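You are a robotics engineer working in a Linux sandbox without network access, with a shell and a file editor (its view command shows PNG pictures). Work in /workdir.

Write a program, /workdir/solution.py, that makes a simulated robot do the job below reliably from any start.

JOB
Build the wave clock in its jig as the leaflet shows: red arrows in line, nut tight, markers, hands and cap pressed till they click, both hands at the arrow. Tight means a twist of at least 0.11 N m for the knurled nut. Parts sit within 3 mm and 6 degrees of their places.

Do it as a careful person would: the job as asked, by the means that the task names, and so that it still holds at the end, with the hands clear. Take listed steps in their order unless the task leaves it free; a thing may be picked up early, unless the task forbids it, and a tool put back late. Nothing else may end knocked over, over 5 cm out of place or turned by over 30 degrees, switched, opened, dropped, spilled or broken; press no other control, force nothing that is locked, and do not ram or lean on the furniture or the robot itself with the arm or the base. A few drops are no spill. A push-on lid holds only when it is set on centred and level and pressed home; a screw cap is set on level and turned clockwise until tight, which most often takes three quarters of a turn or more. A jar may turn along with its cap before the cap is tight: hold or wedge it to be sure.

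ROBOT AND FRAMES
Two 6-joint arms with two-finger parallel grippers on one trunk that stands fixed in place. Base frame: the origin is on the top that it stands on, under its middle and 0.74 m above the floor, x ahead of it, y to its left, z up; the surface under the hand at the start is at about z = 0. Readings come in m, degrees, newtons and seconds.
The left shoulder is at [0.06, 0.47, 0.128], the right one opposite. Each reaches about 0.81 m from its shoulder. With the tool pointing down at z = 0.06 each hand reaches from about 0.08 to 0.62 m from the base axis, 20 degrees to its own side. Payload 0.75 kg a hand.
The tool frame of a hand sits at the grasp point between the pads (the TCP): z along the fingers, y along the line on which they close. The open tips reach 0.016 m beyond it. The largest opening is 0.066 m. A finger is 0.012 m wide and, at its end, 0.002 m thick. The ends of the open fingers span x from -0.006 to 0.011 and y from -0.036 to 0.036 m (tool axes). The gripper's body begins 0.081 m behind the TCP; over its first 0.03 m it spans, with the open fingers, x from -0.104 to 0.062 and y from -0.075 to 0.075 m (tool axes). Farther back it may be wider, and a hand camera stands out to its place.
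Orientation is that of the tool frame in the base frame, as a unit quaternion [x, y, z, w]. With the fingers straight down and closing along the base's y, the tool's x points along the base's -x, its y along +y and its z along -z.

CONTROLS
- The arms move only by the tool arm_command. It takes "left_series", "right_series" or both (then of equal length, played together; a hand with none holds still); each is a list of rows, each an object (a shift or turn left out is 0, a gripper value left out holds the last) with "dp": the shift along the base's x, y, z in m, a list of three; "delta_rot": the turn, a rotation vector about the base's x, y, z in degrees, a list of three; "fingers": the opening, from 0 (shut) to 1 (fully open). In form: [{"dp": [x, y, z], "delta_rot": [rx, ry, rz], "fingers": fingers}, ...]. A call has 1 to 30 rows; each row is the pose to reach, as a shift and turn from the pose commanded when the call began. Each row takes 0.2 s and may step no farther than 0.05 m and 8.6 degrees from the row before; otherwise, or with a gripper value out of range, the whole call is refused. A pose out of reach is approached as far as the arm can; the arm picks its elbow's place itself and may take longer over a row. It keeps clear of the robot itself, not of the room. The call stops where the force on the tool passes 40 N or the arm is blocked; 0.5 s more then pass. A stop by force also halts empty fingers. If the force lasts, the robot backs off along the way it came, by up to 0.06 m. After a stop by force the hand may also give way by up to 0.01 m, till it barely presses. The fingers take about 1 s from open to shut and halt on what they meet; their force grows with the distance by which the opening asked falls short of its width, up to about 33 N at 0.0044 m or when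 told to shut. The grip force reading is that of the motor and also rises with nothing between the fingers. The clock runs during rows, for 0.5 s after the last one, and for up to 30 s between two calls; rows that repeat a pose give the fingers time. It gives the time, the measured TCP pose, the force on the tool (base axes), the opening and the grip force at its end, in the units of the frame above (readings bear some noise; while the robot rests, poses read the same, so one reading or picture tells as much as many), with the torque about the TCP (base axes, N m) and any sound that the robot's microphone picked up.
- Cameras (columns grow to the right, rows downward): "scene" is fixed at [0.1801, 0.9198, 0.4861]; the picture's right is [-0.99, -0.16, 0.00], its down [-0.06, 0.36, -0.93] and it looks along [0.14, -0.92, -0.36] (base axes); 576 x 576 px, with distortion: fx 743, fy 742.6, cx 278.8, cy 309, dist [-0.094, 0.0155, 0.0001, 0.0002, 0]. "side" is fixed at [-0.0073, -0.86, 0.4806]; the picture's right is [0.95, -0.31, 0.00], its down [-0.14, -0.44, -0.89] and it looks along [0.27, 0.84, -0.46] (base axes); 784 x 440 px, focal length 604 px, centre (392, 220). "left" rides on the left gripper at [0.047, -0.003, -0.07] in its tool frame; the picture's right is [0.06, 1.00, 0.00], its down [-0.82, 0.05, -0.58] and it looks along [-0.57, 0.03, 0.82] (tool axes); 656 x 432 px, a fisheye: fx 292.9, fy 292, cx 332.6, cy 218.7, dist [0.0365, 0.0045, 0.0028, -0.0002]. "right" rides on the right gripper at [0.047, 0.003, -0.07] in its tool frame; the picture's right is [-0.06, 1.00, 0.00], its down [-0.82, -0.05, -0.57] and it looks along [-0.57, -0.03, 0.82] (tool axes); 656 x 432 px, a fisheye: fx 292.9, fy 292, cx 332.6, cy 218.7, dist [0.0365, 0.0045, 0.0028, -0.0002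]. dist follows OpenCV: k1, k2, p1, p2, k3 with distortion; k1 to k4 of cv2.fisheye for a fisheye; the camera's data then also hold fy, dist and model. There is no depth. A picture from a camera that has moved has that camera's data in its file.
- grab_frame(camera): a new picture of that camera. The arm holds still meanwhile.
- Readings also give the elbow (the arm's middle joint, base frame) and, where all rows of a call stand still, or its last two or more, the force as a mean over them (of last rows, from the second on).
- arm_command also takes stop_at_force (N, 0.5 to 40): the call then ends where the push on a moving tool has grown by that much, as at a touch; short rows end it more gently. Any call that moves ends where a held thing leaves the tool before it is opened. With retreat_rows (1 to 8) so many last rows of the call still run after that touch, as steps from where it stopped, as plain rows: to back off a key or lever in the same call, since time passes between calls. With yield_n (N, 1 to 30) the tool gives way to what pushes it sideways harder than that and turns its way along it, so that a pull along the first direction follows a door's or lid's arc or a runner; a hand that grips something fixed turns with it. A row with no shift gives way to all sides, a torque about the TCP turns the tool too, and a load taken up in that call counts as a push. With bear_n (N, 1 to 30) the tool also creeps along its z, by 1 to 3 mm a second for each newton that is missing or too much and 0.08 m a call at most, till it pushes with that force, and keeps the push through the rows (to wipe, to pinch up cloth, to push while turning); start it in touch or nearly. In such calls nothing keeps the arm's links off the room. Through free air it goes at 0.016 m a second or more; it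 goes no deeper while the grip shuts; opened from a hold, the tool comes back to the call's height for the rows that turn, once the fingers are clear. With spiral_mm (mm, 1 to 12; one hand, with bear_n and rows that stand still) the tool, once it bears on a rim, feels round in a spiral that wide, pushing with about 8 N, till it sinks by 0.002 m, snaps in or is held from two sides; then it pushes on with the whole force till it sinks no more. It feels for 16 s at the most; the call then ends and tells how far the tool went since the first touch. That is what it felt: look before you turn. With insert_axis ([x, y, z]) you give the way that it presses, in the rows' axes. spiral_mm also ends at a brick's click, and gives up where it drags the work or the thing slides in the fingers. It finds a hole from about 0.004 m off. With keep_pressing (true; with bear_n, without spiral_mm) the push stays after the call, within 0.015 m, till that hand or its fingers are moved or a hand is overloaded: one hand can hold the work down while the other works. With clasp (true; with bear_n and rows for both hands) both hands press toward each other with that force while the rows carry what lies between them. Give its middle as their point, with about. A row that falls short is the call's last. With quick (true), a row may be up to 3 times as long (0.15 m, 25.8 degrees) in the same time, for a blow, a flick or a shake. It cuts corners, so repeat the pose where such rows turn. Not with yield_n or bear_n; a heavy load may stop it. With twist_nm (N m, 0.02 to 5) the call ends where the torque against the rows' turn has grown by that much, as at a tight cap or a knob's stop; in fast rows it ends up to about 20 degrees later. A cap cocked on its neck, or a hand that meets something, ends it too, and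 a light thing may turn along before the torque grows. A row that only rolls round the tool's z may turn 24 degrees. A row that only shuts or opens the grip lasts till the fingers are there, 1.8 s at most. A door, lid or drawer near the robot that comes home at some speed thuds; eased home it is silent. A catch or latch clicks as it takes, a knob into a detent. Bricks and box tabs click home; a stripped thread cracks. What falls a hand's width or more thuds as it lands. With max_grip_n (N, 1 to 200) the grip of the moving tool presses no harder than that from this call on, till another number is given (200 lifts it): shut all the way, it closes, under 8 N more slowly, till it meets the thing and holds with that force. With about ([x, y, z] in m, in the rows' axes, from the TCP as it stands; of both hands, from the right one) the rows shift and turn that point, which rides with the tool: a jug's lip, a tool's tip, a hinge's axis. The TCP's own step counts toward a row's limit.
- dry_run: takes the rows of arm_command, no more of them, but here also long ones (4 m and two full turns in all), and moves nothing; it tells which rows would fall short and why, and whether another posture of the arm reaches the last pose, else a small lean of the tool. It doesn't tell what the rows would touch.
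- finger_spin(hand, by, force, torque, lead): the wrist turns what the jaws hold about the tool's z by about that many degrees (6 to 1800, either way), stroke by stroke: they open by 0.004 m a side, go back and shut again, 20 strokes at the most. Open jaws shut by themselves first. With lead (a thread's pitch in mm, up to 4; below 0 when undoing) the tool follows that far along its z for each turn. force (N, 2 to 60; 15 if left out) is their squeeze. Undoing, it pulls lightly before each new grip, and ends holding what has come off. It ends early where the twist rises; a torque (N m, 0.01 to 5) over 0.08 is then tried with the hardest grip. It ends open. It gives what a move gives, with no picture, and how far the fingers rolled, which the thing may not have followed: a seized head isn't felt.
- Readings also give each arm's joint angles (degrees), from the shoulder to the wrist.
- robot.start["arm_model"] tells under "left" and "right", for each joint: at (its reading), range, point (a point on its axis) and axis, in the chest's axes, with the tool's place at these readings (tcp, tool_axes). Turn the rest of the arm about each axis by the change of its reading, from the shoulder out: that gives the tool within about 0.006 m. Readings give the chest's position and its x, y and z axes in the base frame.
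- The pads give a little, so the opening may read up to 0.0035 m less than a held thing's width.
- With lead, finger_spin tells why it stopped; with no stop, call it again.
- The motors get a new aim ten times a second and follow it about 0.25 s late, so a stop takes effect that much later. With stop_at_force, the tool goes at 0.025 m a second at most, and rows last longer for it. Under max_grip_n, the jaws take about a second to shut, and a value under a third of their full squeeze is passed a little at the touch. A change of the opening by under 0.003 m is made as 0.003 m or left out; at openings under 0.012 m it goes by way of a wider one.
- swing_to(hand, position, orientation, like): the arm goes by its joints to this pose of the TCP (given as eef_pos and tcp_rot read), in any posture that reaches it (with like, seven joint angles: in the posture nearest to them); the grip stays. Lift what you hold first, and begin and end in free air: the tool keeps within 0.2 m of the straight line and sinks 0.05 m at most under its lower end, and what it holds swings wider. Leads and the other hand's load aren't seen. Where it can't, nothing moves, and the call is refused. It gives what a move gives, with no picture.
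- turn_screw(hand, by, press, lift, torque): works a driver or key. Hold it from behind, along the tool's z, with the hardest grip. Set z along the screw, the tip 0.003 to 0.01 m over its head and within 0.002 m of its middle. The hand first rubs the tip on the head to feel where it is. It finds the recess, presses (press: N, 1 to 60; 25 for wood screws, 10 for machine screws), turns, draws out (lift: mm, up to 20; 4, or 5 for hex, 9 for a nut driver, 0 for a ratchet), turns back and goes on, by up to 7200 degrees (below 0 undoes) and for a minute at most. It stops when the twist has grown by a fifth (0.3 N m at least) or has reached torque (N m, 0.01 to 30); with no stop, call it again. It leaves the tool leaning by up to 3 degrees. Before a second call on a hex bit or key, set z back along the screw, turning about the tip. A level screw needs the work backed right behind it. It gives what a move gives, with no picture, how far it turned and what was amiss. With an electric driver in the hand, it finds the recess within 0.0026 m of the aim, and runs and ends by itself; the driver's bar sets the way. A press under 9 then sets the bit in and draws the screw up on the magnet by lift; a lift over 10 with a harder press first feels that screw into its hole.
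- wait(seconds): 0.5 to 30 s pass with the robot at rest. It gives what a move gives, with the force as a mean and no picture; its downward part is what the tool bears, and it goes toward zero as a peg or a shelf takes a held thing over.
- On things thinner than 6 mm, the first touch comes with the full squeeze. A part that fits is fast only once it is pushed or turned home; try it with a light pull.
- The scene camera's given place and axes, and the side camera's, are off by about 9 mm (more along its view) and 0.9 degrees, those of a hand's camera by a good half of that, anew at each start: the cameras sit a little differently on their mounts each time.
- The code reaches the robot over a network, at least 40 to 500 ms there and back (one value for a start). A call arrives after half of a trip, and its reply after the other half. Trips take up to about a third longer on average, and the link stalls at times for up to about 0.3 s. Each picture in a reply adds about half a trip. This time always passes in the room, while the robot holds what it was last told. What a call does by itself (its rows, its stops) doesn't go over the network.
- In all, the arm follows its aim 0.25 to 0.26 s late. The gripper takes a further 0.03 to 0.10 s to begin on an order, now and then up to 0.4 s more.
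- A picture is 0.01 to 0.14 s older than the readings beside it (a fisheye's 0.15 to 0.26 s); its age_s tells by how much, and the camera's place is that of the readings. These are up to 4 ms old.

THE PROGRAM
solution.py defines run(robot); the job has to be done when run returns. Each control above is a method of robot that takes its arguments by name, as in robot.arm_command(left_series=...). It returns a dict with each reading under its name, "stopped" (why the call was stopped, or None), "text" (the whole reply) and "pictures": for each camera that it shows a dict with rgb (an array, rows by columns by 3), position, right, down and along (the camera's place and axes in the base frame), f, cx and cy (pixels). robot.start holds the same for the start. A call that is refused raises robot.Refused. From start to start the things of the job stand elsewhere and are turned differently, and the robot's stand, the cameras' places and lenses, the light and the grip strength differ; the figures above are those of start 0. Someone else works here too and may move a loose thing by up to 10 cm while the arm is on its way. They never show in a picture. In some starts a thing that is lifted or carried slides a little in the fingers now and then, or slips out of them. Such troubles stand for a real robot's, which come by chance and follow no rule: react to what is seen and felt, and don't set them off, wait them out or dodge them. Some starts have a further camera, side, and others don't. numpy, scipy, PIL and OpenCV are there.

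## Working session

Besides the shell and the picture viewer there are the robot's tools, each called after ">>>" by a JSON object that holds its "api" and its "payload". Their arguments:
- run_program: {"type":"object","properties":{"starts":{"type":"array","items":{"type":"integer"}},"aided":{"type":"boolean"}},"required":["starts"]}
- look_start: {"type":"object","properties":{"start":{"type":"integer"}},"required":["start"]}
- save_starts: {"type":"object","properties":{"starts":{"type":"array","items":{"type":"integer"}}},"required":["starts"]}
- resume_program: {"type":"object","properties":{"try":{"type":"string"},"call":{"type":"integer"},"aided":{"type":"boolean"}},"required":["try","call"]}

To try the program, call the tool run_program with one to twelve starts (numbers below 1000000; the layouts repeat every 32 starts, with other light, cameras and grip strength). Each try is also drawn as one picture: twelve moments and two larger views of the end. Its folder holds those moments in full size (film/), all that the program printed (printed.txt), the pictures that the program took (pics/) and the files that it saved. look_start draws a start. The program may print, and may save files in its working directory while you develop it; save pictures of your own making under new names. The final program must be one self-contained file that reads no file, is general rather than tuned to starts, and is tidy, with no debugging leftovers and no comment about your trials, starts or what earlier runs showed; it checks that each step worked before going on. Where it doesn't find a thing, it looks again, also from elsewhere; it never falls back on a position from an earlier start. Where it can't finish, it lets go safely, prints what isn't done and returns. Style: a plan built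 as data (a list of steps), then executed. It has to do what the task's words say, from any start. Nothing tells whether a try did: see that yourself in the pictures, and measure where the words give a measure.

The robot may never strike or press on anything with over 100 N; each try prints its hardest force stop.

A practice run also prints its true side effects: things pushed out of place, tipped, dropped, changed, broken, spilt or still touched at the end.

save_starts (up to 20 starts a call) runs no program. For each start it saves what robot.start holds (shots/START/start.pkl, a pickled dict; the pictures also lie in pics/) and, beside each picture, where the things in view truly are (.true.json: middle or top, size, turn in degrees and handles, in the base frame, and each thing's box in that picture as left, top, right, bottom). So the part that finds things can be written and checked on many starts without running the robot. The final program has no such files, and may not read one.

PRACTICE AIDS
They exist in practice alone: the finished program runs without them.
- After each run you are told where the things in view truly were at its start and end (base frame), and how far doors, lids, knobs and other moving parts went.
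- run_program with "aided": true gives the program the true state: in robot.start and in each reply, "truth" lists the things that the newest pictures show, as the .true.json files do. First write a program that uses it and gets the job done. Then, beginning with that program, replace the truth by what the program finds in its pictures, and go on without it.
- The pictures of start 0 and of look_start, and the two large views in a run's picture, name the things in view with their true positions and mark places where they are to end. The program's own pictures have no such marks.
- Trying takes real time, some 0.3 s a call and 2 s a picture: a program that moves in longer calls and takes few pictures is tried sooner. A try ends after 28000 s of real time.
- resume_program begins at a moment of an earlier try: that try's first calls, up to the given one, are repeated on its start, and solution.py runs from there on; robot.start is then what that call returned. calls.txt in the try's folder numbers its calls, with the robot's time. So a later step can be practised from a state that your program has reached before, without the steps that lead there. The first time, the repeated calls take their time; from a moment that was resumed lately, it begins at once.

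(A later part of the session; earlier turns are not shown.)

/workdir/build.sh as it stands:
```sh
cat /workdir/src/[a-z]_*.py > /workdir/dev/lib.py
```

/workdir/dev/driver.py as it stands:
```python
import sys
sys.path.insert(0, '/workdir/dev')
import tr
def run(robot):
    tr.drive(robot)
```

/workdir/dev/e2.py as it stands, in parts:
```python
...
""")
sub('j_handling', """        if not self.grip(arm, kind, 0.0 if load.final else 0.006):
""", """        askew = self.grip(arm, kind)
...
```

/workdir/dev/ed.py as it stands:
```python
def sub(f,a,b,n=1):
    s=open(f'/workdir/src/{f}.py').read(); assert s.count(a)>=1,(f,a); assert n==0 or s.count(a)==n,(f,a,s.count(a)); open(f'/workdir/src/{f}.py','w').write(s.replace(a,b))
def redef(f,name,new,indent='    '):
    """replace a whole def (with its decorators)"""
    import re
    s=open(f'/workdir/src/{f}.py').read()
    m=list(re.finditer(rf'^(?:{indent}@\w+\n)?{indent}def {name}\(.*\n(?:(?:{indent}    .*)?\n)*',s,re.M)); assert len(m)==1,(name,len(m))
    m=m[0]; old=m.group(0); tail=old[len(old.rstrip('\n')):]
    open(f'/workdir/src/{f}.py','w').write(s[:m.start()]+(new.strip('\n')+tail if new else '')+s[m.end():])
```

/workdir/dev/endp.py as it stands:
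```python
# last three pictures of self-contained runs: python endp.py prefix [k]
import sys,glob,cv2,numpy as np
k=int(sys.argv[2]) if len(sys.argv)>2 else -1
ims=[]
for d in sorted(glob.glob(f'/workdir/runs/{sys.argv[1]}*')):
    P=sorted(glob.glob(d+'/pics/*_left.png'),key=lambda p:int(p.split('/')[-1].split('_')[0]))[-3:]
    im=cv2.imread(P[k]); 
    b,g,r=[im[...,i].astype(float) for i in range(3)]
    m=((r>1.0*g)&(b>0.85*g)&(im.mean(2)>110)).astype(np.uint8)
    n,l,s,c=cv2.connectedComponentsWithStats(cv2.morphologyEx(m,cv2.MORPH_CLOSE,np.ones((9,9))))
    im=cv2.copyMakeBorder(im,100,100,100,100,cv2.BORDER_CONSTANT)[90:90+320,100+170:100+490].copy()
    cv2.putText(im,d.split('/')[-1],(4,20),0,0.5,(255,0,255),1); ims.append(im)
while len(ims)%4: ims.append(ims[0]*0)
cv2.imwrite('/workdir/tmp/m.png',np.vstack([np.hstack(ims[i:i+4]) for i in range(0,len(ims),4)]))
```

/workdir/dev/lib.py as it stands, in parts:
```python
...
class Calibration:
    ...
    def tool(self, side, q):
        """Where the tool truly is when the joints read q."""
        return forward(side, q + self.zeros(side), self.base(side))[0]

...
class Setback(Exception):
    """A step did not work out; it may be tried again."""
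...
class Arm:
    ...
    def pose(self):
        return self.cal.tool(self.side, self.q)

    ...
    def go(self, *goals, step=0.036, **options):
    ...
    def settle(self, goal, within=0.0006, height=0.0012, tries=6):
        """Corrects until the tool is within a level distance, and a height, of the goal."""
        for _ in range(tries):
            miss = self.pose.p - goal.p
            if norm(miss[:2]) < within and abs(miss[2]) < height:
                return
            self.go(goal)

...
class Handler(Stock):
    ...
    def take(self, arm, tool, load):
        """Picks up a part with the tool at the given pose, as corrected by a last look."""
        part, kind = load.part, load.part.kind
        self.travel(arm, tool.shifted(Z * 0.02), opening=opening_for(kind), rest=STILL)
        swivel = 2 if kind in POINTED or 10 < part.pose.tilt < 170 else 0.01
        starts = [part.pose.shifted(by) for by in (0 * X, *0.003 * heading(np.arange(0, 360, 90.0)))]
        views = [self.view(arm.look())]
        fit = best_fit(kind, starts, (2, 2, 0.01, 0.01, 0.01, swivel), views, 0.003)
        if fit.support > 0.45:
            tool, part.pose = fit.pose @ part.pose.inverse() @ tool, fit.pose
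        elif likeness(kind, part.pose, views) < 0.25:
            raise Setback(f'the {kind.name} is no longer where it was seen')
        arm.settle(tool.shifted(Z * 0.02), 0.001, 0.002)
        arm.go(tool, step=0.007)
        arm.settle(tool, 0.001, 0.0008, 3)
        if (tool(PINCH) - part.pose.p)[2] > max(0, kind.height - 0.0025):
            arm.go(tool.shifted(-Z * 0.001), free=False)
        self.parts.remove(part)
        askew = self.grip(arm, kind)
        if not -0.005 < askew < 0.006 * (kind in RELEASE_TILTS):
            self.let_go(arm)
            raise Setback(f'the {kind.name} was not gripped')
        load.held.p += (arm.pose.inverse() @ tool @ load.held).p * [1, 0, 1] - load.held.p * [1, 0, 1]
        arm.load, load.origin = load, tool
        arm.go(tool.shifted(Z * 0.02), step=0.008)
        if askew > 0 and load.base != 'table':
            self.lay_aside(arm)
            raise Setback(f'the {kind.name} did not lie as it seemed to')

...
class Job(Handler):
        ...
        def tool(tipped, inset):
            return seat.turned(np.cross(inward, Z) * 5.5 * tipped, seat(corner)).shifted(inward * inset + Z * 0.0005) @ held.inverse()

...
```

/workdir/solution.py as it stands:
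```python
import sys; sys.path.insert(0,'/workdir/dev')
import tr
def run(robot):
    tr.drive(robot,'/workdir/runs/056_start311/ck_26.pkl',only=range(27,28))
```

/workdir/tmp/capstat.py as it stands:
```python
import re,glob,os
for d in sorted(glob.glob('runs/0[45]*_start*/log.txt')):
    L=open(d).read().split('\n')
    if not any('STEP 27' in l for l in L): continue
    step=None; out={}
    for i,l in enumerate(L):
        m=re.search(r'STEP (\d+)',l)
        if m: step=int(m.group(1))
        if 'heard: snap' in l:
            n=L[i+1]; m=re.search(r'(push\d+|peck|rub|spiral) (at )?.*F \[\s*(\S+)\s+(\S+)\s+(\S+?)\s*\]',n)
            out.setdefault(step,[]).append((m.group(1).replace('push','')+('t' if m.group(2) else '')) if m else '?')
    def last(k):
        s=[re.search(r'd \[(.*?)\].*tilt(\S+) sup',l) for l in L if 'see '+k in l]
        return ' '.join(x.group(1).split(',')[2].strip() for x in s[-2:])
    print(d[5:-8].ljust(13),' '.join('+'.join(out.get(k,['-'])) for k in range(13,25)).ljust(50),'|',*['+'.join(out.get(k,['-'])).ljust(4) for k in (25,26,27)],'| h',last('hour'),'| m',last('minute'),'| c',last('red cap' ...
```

View /workdir/tmp/m.png

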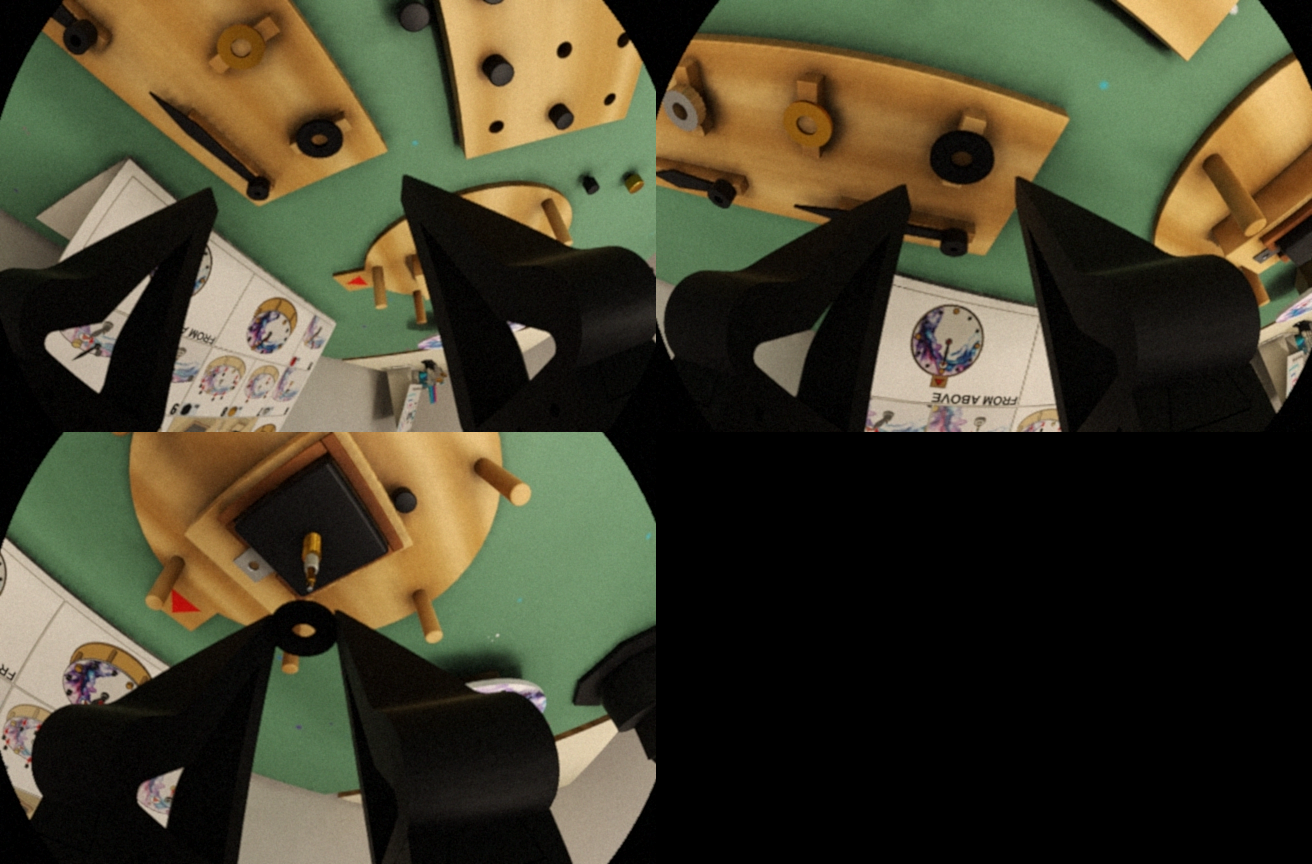

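```bash
cd /workdir; sed -n 2520,2670p runs/056_start302/replies.txt | grep -v "^right_\|chest\|elbow\|torque\|grip_force" | cut -c1-200; cat dev/pp.py | head -30
```

```text
#173 arm_command {} [1]
clock: 445.4
left_eef_pos: [0.2999, 0.0687, 0.0477]
left_tcp_rot: [0.008, 0.977, -0.003, 0.212]
left_contact_force: [0.7, -4.0, 0.3]
left_mean force: [1.19, -4.25, 0.94]
left_grip_width: 0.0257
left_joint angles: [68.5, 22.7, 0.0, 97.7, -28.5, 53.2, 83.6]
left joints allow a turn about the tool's z of: [260.0, -90.0]
#175 arm_command {} [4]
clock: 447.2
left_eef_pos: [0.2994, 0.07, 0.0467]
left_tcp_rot: [0.005, 0.977, -0.001, 0.212]
left_contact_force: [2.2, -5.6, -0.4]
left_grip_width: 0.0257
left_joint angles: [68.6, 22.7, 0.0, 98.0, -28.6, 53.3, 84.0]
left joints allow a turn about the tool's z of: [260.0, -90.0]
#176 arm_command {} [8]
clock: 449.5
left_eef_pos: [0.2989, 0.0689, 0.0407]
left_tcp_rot: [0.006, 0.976, -0.005, 0.219]
left_contact_force: [-6.2, 8.0, 18.4]
left_grip_width: 0.027
left_joint angles: [68.9, 23.2, 0.0, 98.8, -30.0, 51.8, 85.8]
left joints allow a turn about the tool's z of: [260.0, -90.0]
#177 arm_command {} [4]
clock: 450.9
left_eef_pos: [0.299, 0.0687, 0.0407]
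left_tcp_rot: [0.007, 0.976, -0.007, 0.218]
left_contact_force: [-8.0, 8.9, 24.9]
left_grip_width: 0.0276
left_joint angles: [68.8, 23.2, 0.0, 98.9, -30.0, 51.5, 85.6]
left joints allow a turn about the tool's z of: [260.0, -90.0]
#178 arm_command {} [4]
clock: 452.4
left_eef_pos: [0.299, 0.0688, 0.0407]
left_tcp_rot: [0.007, 0.976, -0.007, 0.218]
left_contact_force: [-9.5, 14.0, 28.3]
left_grip_width: 0.0276
left_joint angles: [68.8, 23.1, 0.0, 99.0, -30.0, 51.4, 85.6]
left joints allow a turn about the tool's z of: [260.0, -90.0]
#179 arm_command {} [4]
clock: 454.0
left_eef_pos: [0.2988, 0.0693, 0.0408]
left_tcp_rot: [0.007, 0.976, -0.005, 0.218]
left_contact_force: [-1.9, 4.4, 3.9]
left_grip_width: 0.0263
left_joint angles: [68.9, 23.1, 0.0, 99.0, -30.0, 51.6, 85.5]
left joints allow a turn about the tool's z of: [260.0, -90.0]
stops so far: 1, the hardest at 40 N
stopped in row 4 (left hand): the force on the tool passed its limit at 40 N (the readings are from after the stop); the commanded pose is now the measured one
#180 arm_command {} [3]
clock: 456.3
left_eef_pos: [0.2984, 0.0689, 0.0406]
left_tcp_rot: [0.009, 0.976, -0.006, 0.217]
left_contact_force: [-1.3, 2.5, -0.2]
left_mean force: [-0.95, 2.37, -0.08]
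left_grip_width: 0.0372
left_joint angles: [68.9, 23.1, 0.0, 98.9, -29.8, 51.6, 85.3]
left joints allow a turn about the tool's z of: [260.0, -90.0]
# whole pictures by call: python pp.py run call call ... [-s scale]
from sf import *
a=sys.argv[1:]; s=1
if '-s' in a: s=float(a[-1]); a=a[:-2]
d=sorted(glob.glob(f'/workdir/runs/{a[0]}*'))[0]
sheet([cv2.resize(pic(d,int(c),'').rgb,None,fx=s,fy=s,interpolation=cv2.INTER_AREA) for c in a[1:]],cols=2 if s>0.7 else 3,labels=a[1:])
```

```bash
cd /workdir/dev; python3 - <<'E'
from ed import *
sub('j_handling','''        arm.go(tool, step=0.007)
        arm.settle(tool, 0.001, 0.0008, 3)
''','''        arm.go(tool, step=0.007)
        if arm.pose.p[2] - tool.p[2] > 0.006:
            raise Setback(f'a finger has met something on its way to the {kind.name}')
        arm.settle(tool, 0.001, 0.0008, 3)
''')
E
cd ..; sh build.sh; python3 -c "import sys; sys.path.insert(0,'dev'); import lib; print('ok')"; python3 -m pyflakes dev/lib.py 2>&1 | head; cp dev/lib.py tmp/solution_ctx16a.py; cp dev/driver.py solution.py
```

```text
ok
python3.13: No module named pyflakes
```

>>> {"api": "run_program", "payload": {"starts": [312,313,314,315,316,317,318,319,320,321,322,323]}}

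```text
start 312: the program ran to its end; ended at 2371 s after 978 calls; force stops 0; side effects: none; picture: runs/062_start312/film.png
truly, at the start (base frame, m): clock movement middle [0.214, -0.362, 0.027], turned 69.0 degrees; poured clock dial middle [0.138, 0.236, 0.043], turned -88.0 degrees; rubber washer middle [0.334, -0.126, 0.018], turned -93.0 degrees; brass washer middle [0.33, -0.185, 0.017], turned -93.0 degrees; knurled nut middle [0.326, -0.245, 0.019], turned -93.0 degrees; large hour marker middle [0.083, -0.037, 0.008], turned 29.0 degrees; large hour marker middle [0.094, -0.26, 0.008], turned 22.0 degrees; large hour marker middle [0.0, -0.097, 0.008], turned -94.0 degrees; large hour marker middle [0.003, -0.265, 0.008], turned -150.0 degrees; small hour marker middle [0.229, -0.094, 0.006], turned -121.0 degrees; small hour marker middle [0.215, -0.184, 0.014], turned -92.0 degrees; small hour marker middle [0.213, -0.224, 0.014], turned -92.0 degrees; small hour marker middle [0.212, -0.264, 0.014], turned -92.0 degrees; small hour marker middle [0.256, -0.146, 0.014], turned -92.0 degrees; small hour marker middle [0.255, -0.186, 0.014], turned -92.0 degrees; small hour marker middle [0.253, -0.226, 0.014], turned -92.0 degrees
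truly, at the end (base frame, m): clock movement middle [0.26, 0.05, 0.057], turned -90.0 degrees; poured clock dial middle [0.249, 0.049, 0.052], turned -90.0 degrees; rubber washer middle [0.249, 0.049, 0.048], turned -47.0 degrees; brass washer middle [0.249, 0.049, 0.056], turned -39.0 degrees; knurled nut middle [0.249, 0.049, 0.059], turned -46.0 degrees; large hour marker middle [0.345, 0.05, 0.057], turned 14.0 degrees; large hour marker middle [0.153, 0.049, 0.057], turned 58.0 degrees; large hour marker middle [0.25, -0.047, 0.057], turned -78.0 degrees; large hour marker middle [0.249, 0.145, 0.057], turned 150.0 degrees; small hour marker middle [0.201, -0.034, 0.057], turned 95.0 degrees; small hour marker middle [0.166, 0.001, 0.057], turned -78.0 degrees; small hour marker middle [0.166, 0.097, 0.057], turned -78.0 degrees; small hour marker middle [0.332, 0.098, 0.057], turned -46.0 degrees; small hour marker middle [0.333, 0.002, 0.057], turned -91.0 degrees; small hour marker middle [0.297, -0.034, 0.057], turned -92.0 degrees; small hour marker middle [0.201, 0.132, 0.057], turned -32.0 degrees
#631 Setback: the small marker did not lie as it seemed to.
all done, call 976

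start 313: the program ran to its end; ended at 1927 s after 854 calls; force stops 0; side effects: none; picture: runs/062_start313/film.png
truly, at the start (base frame, m): clock movement middle [0.224, -0.34, 0.027], turned -74.0 degrees; poured clock dial middle [0.226, 0.225, 0.043], turned -131.0 degrees; rubber washer middle [0.491, -0.153, 0.018], turned -102.0 degrees; brass washer middle [0.479, -0.212, 0.017], turned -102.0 degrees; knurled nut middle [0.467, -0.271, 0.019], turned -102.0 degrees; large hour marker middle [0.239, -0.078, 0.008], turned 124.0 degrees; large hour marker middle [0.155, -0.074, 0.008], turned -118.0 degrees; large hour marker middle [0.206, -0.218, 0.008], turned -98.0 degrees; large hour marker middle [0.129, -0.211, 0.008], turned -12.0 degrees; small hour marker middle [0.227, -0.017, 0.008], turned 122.0 degrees; small hour marker middle [0.292, -0.17, 0.014], turned -90.0 degrees; small hour marker middle [0.292, -0.21, 0.014], turned -90.0 degrees; small hour marker middle [0.39, -0.302, 0.008], turned -76.0 degrees; small hour marker middle [0.366, -0.122, 0.008], turned 107.0 degrees; small hour marker middle [0.332, -0.17, 0.014], turned -90.0 degrees; small hour marker middle [0.332, -0.21, 0.014], turned -90.0 degrees
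truly, at the end (base frame, m): clock movement middle [0.36, 0.05, 0.057], turned -90.0 degrees; poured clock dial middle [0.35, 0.05, 0.052], turned -92.0 degrees; rubber washer middle [0.35, 0.05, 0.048], turned -52.0 degrees; brass washer middle [0.35, 0.05, 0.056], turned -55.0 degrees; knurled nut middle [0.349, 0.05, 0.059], turned -67.0 degrees; large hour marker middle [0.446, 0.047, 0.057], turned 152.0 degrees; large hour marker middle [0.347, -0.046, 0.057], turned -134.0 degrees; large hour marker middle [0.254, 0.053, 0.057], turned -85.0 degrees; large hour marker middle [0.353, 0.146, 0.057], turned 31.0 degrees; small hour marker middle [0.3, -0.032, 0.057], turned 150.0 degrees; small hour marker middle [0.266, 0.004, 0.057], turned -78.0 degrees; small hour marker middle [0.268, 0.1, 0.057], turned -32.0 degrees; small hour marker middle [0.434, 0.096, 0.057], turned 12.0 degrees; small hour marker middle [0.432, 0.0, 0.057], turned 151.0 degrees; small hour marker middle [0.396, -0.034, 0.057], turned -92.0 degrees; small hour marker middle [0.304, 0.134, 0.057], turned -17.0 degrees
all done, call 851

start 314: the program ran to its end; ended at 2087 s after 900 calls; force stops 0; side effects: none; picture: runs/062_start314/film.png
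truly, at the start (base frame, m): clock movement middle [0.297, -0.384, 0.027], turned -137.0 degrees; poured clock dial middle [0.383, 0.283, 0.043], turned -101.0 degrees; rubber washer middle [0.418, -0.13, 0.018], turned -91.0 degrees; brass washer middle [0.418, -0.19, 0.017], turned -91.0 degrees; knurled nut middle [0.417, -0.25, 0.019], turned -91.0 degrees; large hour marker middle [0.194, 0.018, 0.008], turned 159.0 degrees; large hour marker middle [0.242, -0.063, 0.008], turned 124.0 degrees; large hour marker middle [0.129, -0.209, 0.008], turned -123.0 degrees; large hour marker middle [0.132, -0.145, 0.008], turned -74.0 degrees; small hour marker middle [0.364, -0.088, 0.008], turned 14.0 degrees; small hour marker middle [0.292, -0.17, 0.014], turned -90.0 degrees; small hour marker middle [0.292, -0.21, 0.014], turned -90.0 degrees; small hour marker middle [0.292, -0.25, 0.014], turned -90.0 degrees; small hour marker middle [0.332, -0.13, 0.014], turned -90.0 degrees; small hour marker middle [0.332, -0.17, 0.014], turned -90.0 degrees; small hour marker middle [0.332, -0.21, 0.014], turned -90.0 degrees
truly, at the end (base frame, m): clock movement middle [0.36, 0.05, 0.057], turned -90.0 degrees; poured clock dial middle [0.35, 0.05, 0.052], turned -90.0 degrees; rubber washer middle [0.349, 0.05, 0.048], turned -56.0 degrees; brass washer middle [0.35, 0.05, 0.056], turned -46.0 degrees; knurled nut middle [0.349, 0.05, 0.059], turned -60.0 degrees; large hour marker middle [0.35, -0.046, 0.057], turned 144.0 degrees; large hour marker middle [0.446, 0.05, 0.057], turned 124.0 degrees; large hour marker middle [0.35, 0.146, 0.057], turned -78.0 degrees; large hour marker middle [0.254, 0.049, 0.057], turned -74.0 degrees; small hour marker middle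 [0.433, 0.002, 0.057], turned -16.0 degrees; small hour marker middle [0.302, -0.034, 0.057], turned -75.0 degrees; small hour marker middle [0.267, 0.097, 0.057], turned -46.0 degrees; small hour marker middle [0.433, 0.098, 0.057], turned -15.0 degrees; small hour marker middle [0.398, -0.033, 0.057], turned -90.0 degrees; small hour marker middle [0.267, 0.001, 0.057], turned -76.0 degrees; small hour marker middle [0.302, 0.133, 0.057], turned -15.0 degrees
all done, call 897

start 315: the program ran to its end; ended at 2230 s after 947 calls; force stops 0; side effects: none; picture: runs/062_start315/film.png
truly, at the start (base frame, m): clock movement middle [0.213, -0.434, 0.027], turned 109.0 degrees; poured clock dial middle [0.348, 0.311, 0.043], turned -137.0 degrees; rubber washer middle [0.411, -0.169, 0.018], turned -88.0 degrees; brass washer middle [0.413, -0.229, 0.017], turned -88.0 degrees; knurled nut middle [0.414, -0.289, 0.019], turned -88.0 degrees; large hour marker middle [0.229, -0.104, 0.008], turned 130.0 degrees; large hour marker middle [0.252, -0.22, 0.014], turned -90.0 degrees; large hour marker middle [0.149, -0.251, 0.008], turned -9.0 degrees; large hour marker middle [0.128, -0.206, 0.008], turned 20.0 degrees; small hour marker middle [0.292, -0.18, 0.014], turned -90.0 degrees; small hour marker middle [0.292, -0.22, 0.014], turned -90.0 degrees; small hour marker middle [0.292, -0.26, 0.014], turned -90.0 degrees; small hour marker middle [0.292, -0.3, 0.014], turned -90.0 degrees; small hour marker middle [0.43, -0.092, 0.008], turned -56.0 degrees; small hour marker middle [0.332, -0.22, 0.014], turned -90.0 degrees; small hour marker middle [0.36, -0.276, 0.008], turned -151.0 degrees
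truly, at the end (base frame, m): clock movement middle [0.36, -0.001, 0.057], turned -90.0 degrees; poured clock dial middle [0.349, -0.001, 0.052], turned -91.0 degrees; rubber washer middle [0.349, -0.001, 0.048], turned -55.0 degrees; brass washer middle [0.35, -0.001, 0.056], turned -51.0 degrees; knurled nut middle [0.349, -0.001, 0.059], turned -65.0 degrees; large hour marker middle [0.445, -0.002, 0.057], turned 113.0 degrees; large hour marker middle [0.348, -0.097, 0.057], turned -91.0 degrees; large hour marker middle [0.351, 0.095, 0.057], turned 35.0 degrees; large hour marker middle [0.254, 0.0, 0.057], turned -19.0 degrees; small hour marker middle [0.396, -0.085, 0.057], turned -90.0 degrees; small hour marker middle [0.3, -0.084, 0.057], turned -76.0 degrees; small hour marker middle [0.267, 0.048, 0.057], turned -61.0 degrees; small hour marker middle [0.399, 0.082, 0.057], turned -19.0 degrees; small hour marker middle [0.432, -0.05, 0.057], turned -129.0 degrees; small hour marker middle [0.266, -0.048, 0.057], turned -76.0 degrees; small hour marker middle [0.303, 0.083, 0.057], turned 117.0 degrees
all done, call 944

start 316: the program ran to its end; ended at 2209 s after 892 calls; force stops 0; side effects: none; picture: runs/062_start316/film.png
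truly, at the start (base frame, m): clock movement middle [0.306, -0.412, 0.027], turned 58.0 degrees; poured clock dial middle [0.154, 0.251, 0.043], turned -122.0 degrees; rubber washer middle [0.411, -0.143, 0.018], turned -82.0 degrees; brass washer middle [0.419, -0.203, 0.017], turned -82.0 degrees; knurled nut middle [0.427, -0.262, 0.019], turned -82.0 degrees; large hour marker middle [0.149, -0.064, 0.008], turned -65.0 degrees; large hour marker middle [0.032, -0.079, 0.008], turned 33.0 degrees; large hour marker middle [0.141, -0.225, 0.008], turned -110.0 degrees; large hour marker middle [0.159, -0.281, 0.014], turned -101.0 degrees; small hour marker middle [0.333, 0.03, 0.014], turned 70.0 degrees; small hour marker middle [0.123, -0.021, 0.008], turned -53.0 degrees; small hour marker middle [0.206, -0.25, 0.014], turned -101.0 degrees; small hour marker middle [0.199, -0.289, 0.014], turned -101.0 degrees; small hour marker middle [0.303, -0.114, 0.008], turned 105.0 degrees; small hour marker middle [0.297, -0.213, 0.006], turned 77.0 degrees; small hour marker middle [0.245, -0.257, 0.014], turned -101.0 degrees
truly, at the end (base frame, m): clock movement middle [0.26, 0.05, 0.057], turned -90.0 degrees; poured clock dial middle [0.25, 0.049, 0.052], turned -90.0 degrees; rubber washer middle [0.249, 0.05, 0.048], turned -44.0 degrees; brass washer middle [0.25, 0.049, 0.056], turned 0.0 degrees; knurled nut middle [0.249, 0.05, 0.059], turned -103.0 degrees; large hour marker middle [0.346, 0.049, 0.057], turned -20.0 degrees; large hour marker middle [0.154, 0.049, 0.057], turned 33.0 degrees; large hour marker middle [0.249, -0.047, 0.057], turned 156.0 degrees; large hour marker middle [0.25, 0.145, 0.057], turned -116.0 degrees; small hour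 marker middle [0.297, -0.034, 0.057], turned -33.0 degrees; small hour marker middle [0.201, -0.034, 0.057], turned -23.0 degrees; small hour marker middle [0.166, 0.001, 0.057], turned -87.0 degrees; small hour marker middle [0.298, 0.132, 0.057], turned -130.0 degrees; small hour marker middle [0.333, 0.001, 0.057], turned -91.0 degrees; small hour marker middle [0.167, 0.097, 0.057], turned 10.0 degrees; small hour marker middle [0.202, 0.132, 0.057], turned -116.0 degrees
#526 Setback: the small marker is no longer where it was seen.
#660 Setback: the right arm was stopped: stopped in row 12 (right hand): the held thing left the tool; the commanded pose is now the measured one.
all done, call 890

start 317: the program ran to its end; ended at 2033 s after 848 calls; force stops 0; side effects: none; picture: runs/062_start317/film.png
truly, at the start (base frame, m): clock movement middle [0.318, -0.347, 0.027], turned -7.0 degrees; poured clock dial middle [0.348, 0.269, 0.043], turned -112.0 degrees; rubber washer middle [0.41, -0.145, 0.018], turned -90.0 degrees; brass washer middle [0.41, -0.205, 0.017], turned -90.0 degrees; knurled nut middle [0.41, -0.265, 0.019], turned -90.0 degrees; large hour marker middle [0.207, -0.046, 0.008], turned 50.0 degrees; large hour marker middle [0.096, -0.099, 0.008], turned -36.0 degrees; large hour marker middle [0.252, -0.21, 0.014], turned -90.0 degrees; large hour marker middle [0.158, -0.1, 0.008], turned -172.0 degrees; small hour marker middle [0.275, 0.058, 0.014], turned -136.0 degrees; small hour marker middle [0.292, -0.17, 0.014], turned -90.0 degrees; small hour marker middle [0.292, -0.21, 0.014], turned -90.0 degrees; small hour marker middle [0.292, -0.25, 0.014], turned -90.0 degrees; small hour marker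 middle [0.249, -0.06, 0.008], turned 109.0 degrees; small hour marker middle [0.343, -0.088, 0.006], turned -176.0 degrees; small hour marker middle [0.332, -0.21, 0.014], turned -90.0 degrees
truly, at the end (base frame, m): clock movement middle [0.36, 0.05, 0.057], turned -90.0 degrees; poured clock dial middle [0.35, 0.05, 0.052], turned -92.0 degrees; rubber washer middle [0.35, 0.05, 0.048], turned -55.0 degrees; brass washer middle [0.35, 0.049, 0.056], turned -39.0 degrees; knurled nut middle [0.349, 0.05, 0.059], turned -70.0 degrees; large hour marker middle [0.446, 0.047, 0.057], turned 78.0 degrees; large hour marker middle [0.352, 0.146, 0.057], turned 7.0 degrees; large hour marker middle [0.347, -0.046, 0.057], turned -93.0 degrees; large hour marker middle [0.254, 0.052, 0.057], turned -174.0 degrees; small hour marker middle [0.299, -0.032, 0.057], turned 176.0 degrees; small hour marker middle [0.265, 0.004, 0.057], turned -77.0 degrees; small hour marker middle [0.268, 0.1, 0.057], turned -32.0 degrees; small hour marker middle [0.434, 0.095, 0.057], turned -17.0 degrees; small hour marker middle [0.395, -0.035, 0.057], turned 107.0 degrees; small hour marker middle [0.432, -0.001, 0.057], turned 66.0 degrees; small hour marker middle [0.304, 0.134, 0.057], turned -17.0 degrees
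all done, call 845

start 318: the program ran to its end; ended at 1847 s after 786 calls; force stops 0; side effects: none; picture: runs/062_start318/film.png
truly, at the start (base frame, m): clock movement middle [0.237, -0.394, 0.027], turned 160.0 degrees; poured clock dial middle [0.301, 0.228, 0.043], turned -93.0 degrees; rubber washer middle [0.333, -0.18, 0.018], turned -85.0 degrees; brass washer middle [0.339, -0.24, 0.017], turned -85.0 degrees; knurled nut middle [0.344, -0.3, 0.019], turned -85.0 degrees; large hour marker middle [0.124, -0.069, 0.008], turned -107.0 degrees; large hour marker middle [0.044, -0.243, 0.008], turned -166.0 degrees; large hour marker middle [-0.021, -0.2, 0.008], turned -169.0 degrees; large hour marker middle [0.103, -0.258, 0.008], turned 152.0 degrees; small hour marker middle [0.192, -0.18, 0.014], turned -90.0 degrees; small hour marker middle [0.192, -0.22, 0.014], turned -90.0 degrees; small hour marker middle [0.192, -0.26, 0.014], turned -90.0 degrees; small hour marker middle [0.192, -0.3, 0.014], turned -90.0 degrees; small hour marker middle [0.232, -0.18, 0.014], turned -90.0 degrees; small hour marker middle [0.232, -0.22, 0.014], turned -90.0 degrees; small hour marker middle [0.232, -0.26, 0.014], turned -90.0 degrees
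truly, at the end (base frame, m): clock movement middle [0.26, -0.001, 0.057], turned -90.0 degrees; poured clock dial middle [0.25, -0.001, 0.052], turned -90.0 degrees; rubber washer middle [0.25, -0.001, 0.048], turned -53.0 degrees; brass washer middle [0.25, -0.001, 0.056], turned -44.0 degrees; knurled nut middle [0.249, -0.001, 0.059], turned -60.0 degrees; large hour marker middle [0.346, -0.002, 0.057], turned -93.0 degrees; large hour marker middle [0.251, 0.095, 0.057], turned -152.0 degrees; large hour marker middle [0.154, 0.0, 0.057], turned 160.0 degrees; large hour marker middle [0.249, -0.097, 0.057], turned 136.0 degrees; small hour marker middle [0.297, -0.085, 0.057], turned -91.0 degrees; small hour marker middle [0.201, -0.084, 0.057], turned -76.0 degrees; small hour marker middle [0.167, 0.048, 0.057], turned -76.0 degrees; small hour marker middle [0.333, 0.046, 0.057], turned -75.0 degrees; small hour marker middle [0.333, -0.05, 0.057], turned -90.0 degrees; small hour marker middle [0.166, -0.048, 0.057], turned -76.0 degrees; small hour marker middle [0.202, 0.083, 0.057], turned -61.0 degrees
all done, call 783

start 319: the program ran to its end; ended at 2464 s after 935 calls; force stops 0; side effects: none; picture: runs/062_start319/film.png
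truly, at the start (base frame, m): clock movement middle [0.268, -0.362, 0.027], turned 175.0 degrees; poured clock dial middle [0.294, 0.301, 0.043], turned -131.0 degrees; rubber washer middle [0.41, -0.145, 0.018], turned -90.0 degrees; brass washer middle [0.41, -0.205, 0.017], turned -90.0 degrees; knurled nut middle [0.41, -0.265, 0.019], turned -90.0 degrees; large hour marker middle [0.274, -0.073, 0.008], turned 76.0 degrees; large hour marker middle [0.252, -0.17, 0.014], turned -90.0 degrees; large hour marker middle [0.175, -0.17, 0.008], turned -37.0 degrees; large hour marker middle [0.129, -0.249, 0.008], turned 112.0 degrees; small hour marker middle [0.292, -0.13, 0.014], turned -90.0 degrees; small hour marker middle [0.292, -0.17, 0.014], turned -90.0 degrees; small hour marker middle [0.292, -0.21, 0.014], turned -90.0 degrees; small hour marker middle [0.292, -0.25, 0.014], turned -90.0 degrees; small hour marker middle [0.335, -0.08, 0.008], turned -102.0 degrees; small hour marker middle [0.364, -0.171, 0.008], turned -17.0 degrees; small hour marker middle [0.332, -0.21, 0.014], turned -90.0 degrees
truly, at the end (base frame, m): clock movement middle [0.36, 0.049, 0.057], turned -90.0 degrees; poured clock dial middle [0.349, 0.049, 0.052], turned -90.0 degrees; rubber washer middle [0.349, 0.05, 0.048], turned -56.0 degrees; brass washer middle [0.349, 0.049, 0.056], turned -54.0 degrees; knurled nut middle [0.349, 0.049, 0.059], turned -63.0 degrees; large hour marker middle [0.445, 0.049, 0.057], turned 151.0 degrees; large hour marker middle [0.35, -0.047, 0.057], turned -89.0 degrees; large hour marker middle [0.253, 0.048, 0.057], turned -22.0 degrees; large hour marker middle [0.349, 0.145, 0.057], turned 158.0 degrees; small hour marker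 middle [0.398, -0.034, 0.057], turned -105.0 degrees; small hour marker middle [0.267, 0.0, 0.057], turned -75.0 degrees; small hour marker middle [0.266, 0.096, 0.057], turned -44.0 degrees; small hour marker middle [0.397, 0.132, 0.057], turned -16.0 degrees; small hour marker middle [0.302, -0.035, 0.057], turned -97.0 degrees; small hour marker middle [0.433, 0.001, 0.057], turned 29.0 degrees; small hour marker middle [0.301, 0.132, 0.057], turned -14.0 degrees
all done, call 932

start 320: the program ran to its end; ended at 1994 s after 890 calls; force stops 0; side effects: none; picture: runs/062_start320/film.png
truly, at the start (base frame, m): clock movement middle [0.198, -0.398, 0.027], turned 38.0 degrees; poured clock dial middle [0.264, 0.278, 0.043], turned -101.0 degrees; rubber washer middle [0.438, -0.107, 0.018], turned -97.0 degrees; brass washer middle [0.431, -0.167, 0.017], turned -97.0 degrees; knurled nut middle [0.424, -0.226, 0.019], turned -97.0 degrees; large hour marker middle [0.123, -0.128, 0.008], turned -44.0 degrees; large hour marker middle [0.114, -0.076, 0.008], turned -21.0 degrees; large hour marker middle [0.252, -0.21, 0.014], turned -90.0 degrees; large hour marker middle [0.252, -0.25, 0.014], turned -90.0 degrees; small hour marker middle [0.275, 0.03, 0.014], turned -112.0 degrees; small hour marker middle [0.245, -0.054, 0.008], turned 134.0 degrees; small hour marker middle [0.292, -0.21, 0.014], turned -90.0 degrees; small hour marker middle [0.292, -0.25, 0.014], turned -90.0 degrees; small hour marker middle [0.339, 0.0, 0.014], turned 25.0 degrees; small hour marker middle [0.332, -0.17, 0.014], turned -90.0 degrees; small hour marker middle [0.332, -0.21, 0.014], turned -90.0 degrees
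truly, at the end (base frame, m): clock movement middle [0.36, 0.049, 0.057], turned -90.0 degrees; poured clock dial middle [0.35, 0.049, 0.052], turned -92.0 degrees; rubber washer middle [0.349, 0.049, 0.048], turned -53.0 degrees; brass washer middle [0.35, 0.049, 0.056], turned -55.0 degrees; knurled nut middle [0.349, 0.049, 0.059], turned -59.0 degrees; large hour marker middle [0.352, 0.145, 0.057], turned -2.0 degrees; large hour marker middle [0.254, 0.052, 0.057], turned -6.0 degrees; large hour marker middle [0.446, 0.046, 0.057], turned -136.0 degrees; large hour marker middle [0.347, -0.047, 0.057], turned -76.0 degrees; small hour marker middle [0.299, -0.033, 0.057], turned -129.0 degrees; small hour marker middle [0.431, -0.001, 0.057], turned 133.0 degrees; small hour marker middle [0.268, 0.099, 0.057], turned -76.0 degrees; small hour marker middle [0.434, 0.095, 0.057], turned -16.0 degrees; small hour marker middle [0.265, 0.003, 0.057], turned -170.0 degrees; small hour marker middle [0.395, -0.036, 0.057], turned -76.0 degrees; small hour marker middle [0.304, 0.133, 0.057], turned -107.0 degrees
all done, call 887

start 321: the program ran to its end; ended at 2502 s after 891 calls; force stops 0; side effects: none; picture: runs/062_start321/film.png
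truly, at the start (base frame, m): clock movement middle [0.328, -0.421, 0.027], turned 110.0 degrees; poured clock dial middle [0.346, 0.338, 0.043], turned -99.0 degrees; rubber washer middle [0.506, -0.156, 0.018], turned -105.0 degrees; brass washer middle [0.49, -0.214, 0.017], turned -105.0 degrees; knurled nut middle [0.475, -0.272, 0.019], turned -105.0 degrees; large hour marker middle [0.218, -0.036, 0.008], turned 97.0 degrees; large hour marker middle [0.155, -0.118, 0.008], turned -105.0 degrees; large hour marker middle [0.104, -0.207, 0.008], turned 88.0 degrees; large hour marker middle [0.066, -0.209, 0.008], turned -158.0 degrees; small hour marker middle [0.391, -0.152, 0.008], turned -68.0 degrees; small hour marker middle [0.292, -0.17, 0.014], turned -90.0 degrees; small hour marker middle [0.292, -0.21, 0.014], turned -90.0 degrees; small hour marker middle [0.287, -0.352, 0.008], turned -19.0 degrees; small hour marker middle [0.324, -0.095, 0.006], turned -2.0 degrees; small hour marker middle [0.461, -0.047, 0.008], turned 10.0 degrees; small hour marker middle [0.332, -0.21, 0.014], turned -90.0 degrees
truly, at the end (base frame, m): clock movement middle [0.36, 0.05, 0.057], turned -90.0 degrees; poured clock dial middle [0.35, 0.05, 0.052], turned -90.0 degrees; rubber washer middle [0.35, 0.049, 0.048], turned -58.0 degrees; brass washer middle [0.35, 0.05, 0.056], turned -52.0 degrees; knurled nut middle [0.349, 0.05, 0.059], turned -61.0 degrees; large hour marker middle [0.446, 0.051, 0.057], turned 112.0 degrees; large hour marker middle [0.35, -0.046, 0.057], turned -119.0 degrees; large hour marker middle [0.254, 0.049, 0.057], turned 88.0 degrees; large hour marker middle [0.349, 0.146, 0.057], turned -143.0 degrees; small hour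 marker middle [0.267, 0.001, 0.057], turned -52.0 degrees; small hour marker middle [0.302, -0.034, 0.057], turned -75.0 degrees; small hour marker middle [0.266, 0.097, 0.057], turned -46.0 degrees; small hour marker middle [0.433, 0.098, 0.057], turned 72.0 degrees; small hour marker middle [0.398, -0.033, 0.057], turned 1.0 degrees; small hour marker middle [0.433, 0.002, 0.057], turned -6.0 degrees; small hour marker middle [0.301, 0.133, 0.057], turned -30.0 degrees
#464 Setback: a finger has met something on its way to the large marker.
#846 Setback: the red cap is no longer where it was seen.
all done, call 888

start 322: the program ran to its end; ended at 2161 s after 921 calls; force stops 0; side effects: none; picture: runs/062_start322/film.png
truly, at the start (base frame, m): clock movement middle [0.246, -0.394, 0.027], turned 149.0 degrees; poured clock dial middle [0.294, 0.398, 0.043], turned -117.0 degrees; rubber washer middle [0.372, -0.121, 0.018], turned -94.0 degrees; brass washer middle [0.368, -0.181, 0.017], turned -94.0 degrees; knurled nut middle [0.364, -0.241, 0.019], turned -94.0 degrees; large hour marker middle [0.149, -0.03, 0.008], turned 157.0 degrees; large hour marker middle [0.152, -0.13, 0.014], turned -97.0 degrees; large hour marker middle [0.147, -0.17, 0.014], turned -97.0 degrees; large hour marker middle [0.142, -0.209, 0.014], turned -97.0 degrees; small hour marker middle [0.145, 0.083, 0.008], turned -9.0 degrees; small hour marker middle [0.197, -0.096, 0.014], turned -94.0 degrees; small hour marker middle [0.187, -0.174, 0.014], turned -97.0 degrees; small hour marker middle [0.182, -0.214, 0.014], turned -97.0 degrees; small hour marker middle [0.305, 0.051, 0.014], turned 47.0 degrees; small hour marker middle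 [0.366, -0.045, 0.008], turned -56.0 degrees; small hour marker middle [0.226, -0.179, 0.014], turned -97.0 degrees
truly, at the end (base frame, m): clock movement middle [0.31, 0.099, 0.057], turned -90.0 degrees; poured clock dial middle [0.3, 0.1, 0.052], turned -90.0 degrees; rubber washer middle [0.299, 0.099, 0.048], turned -60.0 degrees; brass washer middle [0.3, 0.1, 0.056], turned -38.0 degrees; knurled nut middle [0.299, 0.099, 0.059], turned -27.0 degrees; large hour marker middle [0.396, 0.099, 0.057], turned -173.0 degrees; large hour marker middle [0.299, 0.004, 0.057], turned -112.0 degrees; large hour marker middle [0.204, 0.1, 0.057], turned -128.0 degrees; large hour marker middle [0.3, 0.196, 0.057], turned -67.0 degrees; small hour marker middle [0.251, 0.017, 0.057], turned 6.0 degrees; small hour marker middle [0.216, 0.052, 0.057], turned -95.0 degrees; small hour marker middle [0.217, 0.148, 0.057], turned -142.0 degrees; small hour marker middle [0.383, 0.147, 0.057], turned -38.0 degrees; small hour marker middle [0.347, 0.016, 0.057], turned 55.0 degrees; small hour marker middle [0.382, 0.051, 0.057], turned -42.0 degrees; small hour marker middle [0.252, 0.183, 0.057], turned -38.0 degrees
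all done, call 919

start 323: the program ran to its end; ended at 2062 s after 897 calls; force stops 0; side effects: none; picture: runs/062_start323/film.png
truly, at the start (base frame, m): clock movement middle [0.15, -0.28, 0.027], turned 168.0 degrees; poured clock dial middle [0.315, 0.283, 0.043], turned -134.0 degrees; rubber washer middle [0.401, -0.155, 0.018], turned -90.0 degrees; brass washer middle [0.401, -0.215, 0.017], turned -90.0 degrees; knurled nut middle [0.401, -0.275, 0.019], turned -90.0 degrees; large hour marker middle [0.226, -0.069, 0.008], turned 33.0 degrees; large hour marker middle [0.107, -0.005, 0.008], turned -82.0 degrees; large hour marker middle [0.076, -0.178, 0.008], turned -141.0 degrees; large hour marker middle [0.252, -0.25, 0.014], turned -90.0 degrees; small hour marker middle [0.207, 0.035, 0.008], turned 12.0 degrees; small hour marker middle [0.292, -0.17, 0.014], turned -90.0 degrees; small hour marker middle [0.292, -0.21, 0.014], turned -90.0 degrees; small hour marker middle [0.292, -0.25, 0.014], turned -90.0 degrees; small hour marker middle [0.28, -0.089, 0.008], turned -31.0 degrees; small hour marker middle [0.332, -0.17, 0.014], turned -90.0 degrees; small hour marker middle [0.332, -0.21, 0.014], turned -90.0 degrees
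truly, at the end (base frame, m): clock movement middle [0.36, 0.051, 0.057], turned -90.0 degrees; poured clock dial middle [0.349, 0.051, 0.052], turned -90.0 degrees; rubber washer middle [0.35, 0.051, 0.048], turned -53.0 degrees; brass washer middle [0.349, 0.051, 0.056], turned -70.0 degrees; knurled nut middle [0.349, 0.051, 0.059], turned -69.0 degrees; large hour marker middle [0.445, 0.051, 0.057], turned 63.0 degrees; large hour marker middle [0.253, 0.05, 0.057], turned -52.0 degrees; large hour marker middle [0.349, 0.147, 0.057], turned -80.0 degrees; large hour marker middle [0.35, -0.045, 0.057], turned -74.0 degrees; small hour marker middle [0.302, -0.033, 0.057], turned 43.0 degrees; small hour marker middle [0.267, 0.002, 0.057], turned -75.0 degrees; small hour marker middle [0.266, 0.098, 0.057], turned -91.0 degrees; small hour marker middle [0.432, 0.099, 0.057], turned 1.0 degrees; small hour marker middle [0.433, 0.003, 0.057], turned -31.0 degrees; small hour marker middle [0.398, -0.032, 0.057], turned -74.0 degrees; small hour marker middle [0.301, 0.133, 0.057], turned -106.0 degrees
all done, call 894
```

```bash
cd /workdir; python3 tmp/capstat.py | grep "^062"; grep -h "All parts" runs/062*/printed.txt; grep -n "finger has met" -B8 -A12 runs/062_start321/log.txt | cut -c1-220; cd dev; rm -f ../tmp/m.png; python3 endp.py 062 0
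```

```text
150-#448     push12 [-0.4, -1.3, 1.3] [0.2 0.  0.1] F [ 4.   8.3 15.4] w 0.0165
151-#449     push3 [-0.9, -2.7, 1.5] [-0.3  0.1  0.1] F [-3.5 -8.5 -3. ] w 0.0165
152-#449   let_go [258.4, 47.9, 56.5] yaw74.4 tilt0.3 miss [-0.9, -2.7, 1.5]
153-#452 DONE 15 clock 1304.7
154-#452 STEP 16 marker clicked in at 9
155-#456   examine large marker 0.71 [70.7, -210.8, 5.8] yaw-0.0 tilt0.0 d [-0.2, -0.1, -0.1]
156-#456   plan_move large marker [70.7, -210.8, 5.8] yaw-0.0 tilt0.0 left gripyaw  lean 30/30 depth 1.5 to dial [356.8, 145.7, 55.0] yaw-75.8 tilt0.0 q [89. 56. 44. -0. 52.  0.] [ 40.   9. 116.  30.  36. -57.] cpu0.7
157-#459   fit take large marker d [-0.5, 2.1, 0.0] [-0.  0. -0.] sup 0.94/82 -> [70.2, -208.6, 5.8] yaw-0.0 tilt0.0
158:#464 PRINT Setback: a finger has met something on its way to the large marker.
159-#464 RECOVER
160-#471   examine large marker 0.69 [70.8, -210.7, 5.8] yaw0.0 tilt0.1 d [0.6, -2.1, -0.1]
161-#471   plan_move large marker [70.8, -210.7, 5.8] yaw0.0 tilt0.1 left gripyaw  lean 30/30 depth 1.5 to dial [356.8, 145.7, 55.0] yaw-75.8 tilt0.0 q [89. 56. 44. -1. 52.  0.] [ 40.   9. 116.  30.  36. -57.] cpu0.7
162-#474   fit take large marker d [-0.7, 2.4, 0.0] [-0.  0.  0.] sup 0.94/84 -> [70.1, -208.3, 5.8] yaw0.0 tilt0.1
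163-#483   take w 0.0165 cpu0.4
164-#485   fit measure_load large marker d [0.1, 0.1, 0.0] [-0.   0.9  0. ] sup 0.73/36 -> [0.1, 0.1, 0.0]
165-#485   fit refit dial_shape d [-1.0, 0.1, 0.3] [-0.   0.1  0.8] sup 0.82/67 -> [354.6, 49.5, 55.3] yaw0.1 tilt0.1
166-#488     peck [-0.3, 0.8, 3.7] [ 0.  -0.  -0.1] F [0.1 0.5 0.7] w 0.0165
167-#489     push12 [-0.8, 0.9, 1.3] [-0.2  0.1 -0.1] F [ 0.7 -0.3 10.7] w 0.0165
168-#490   NOTE left None ['heard: snap'] at [352.6, 151.5, 74.7] w 0.0165
169-#490     push20 [-0.6, 1.2, 0.3] [-0.1  0.2  0.1] F [ 4.7 -3.1 16.1] w 0.0165
170-#491     push3 [-0.6, 1.1, 0.2] [-0.1  0.1 -0. ] F [ 1.8 -2.5  1.8] w 0.0165
```

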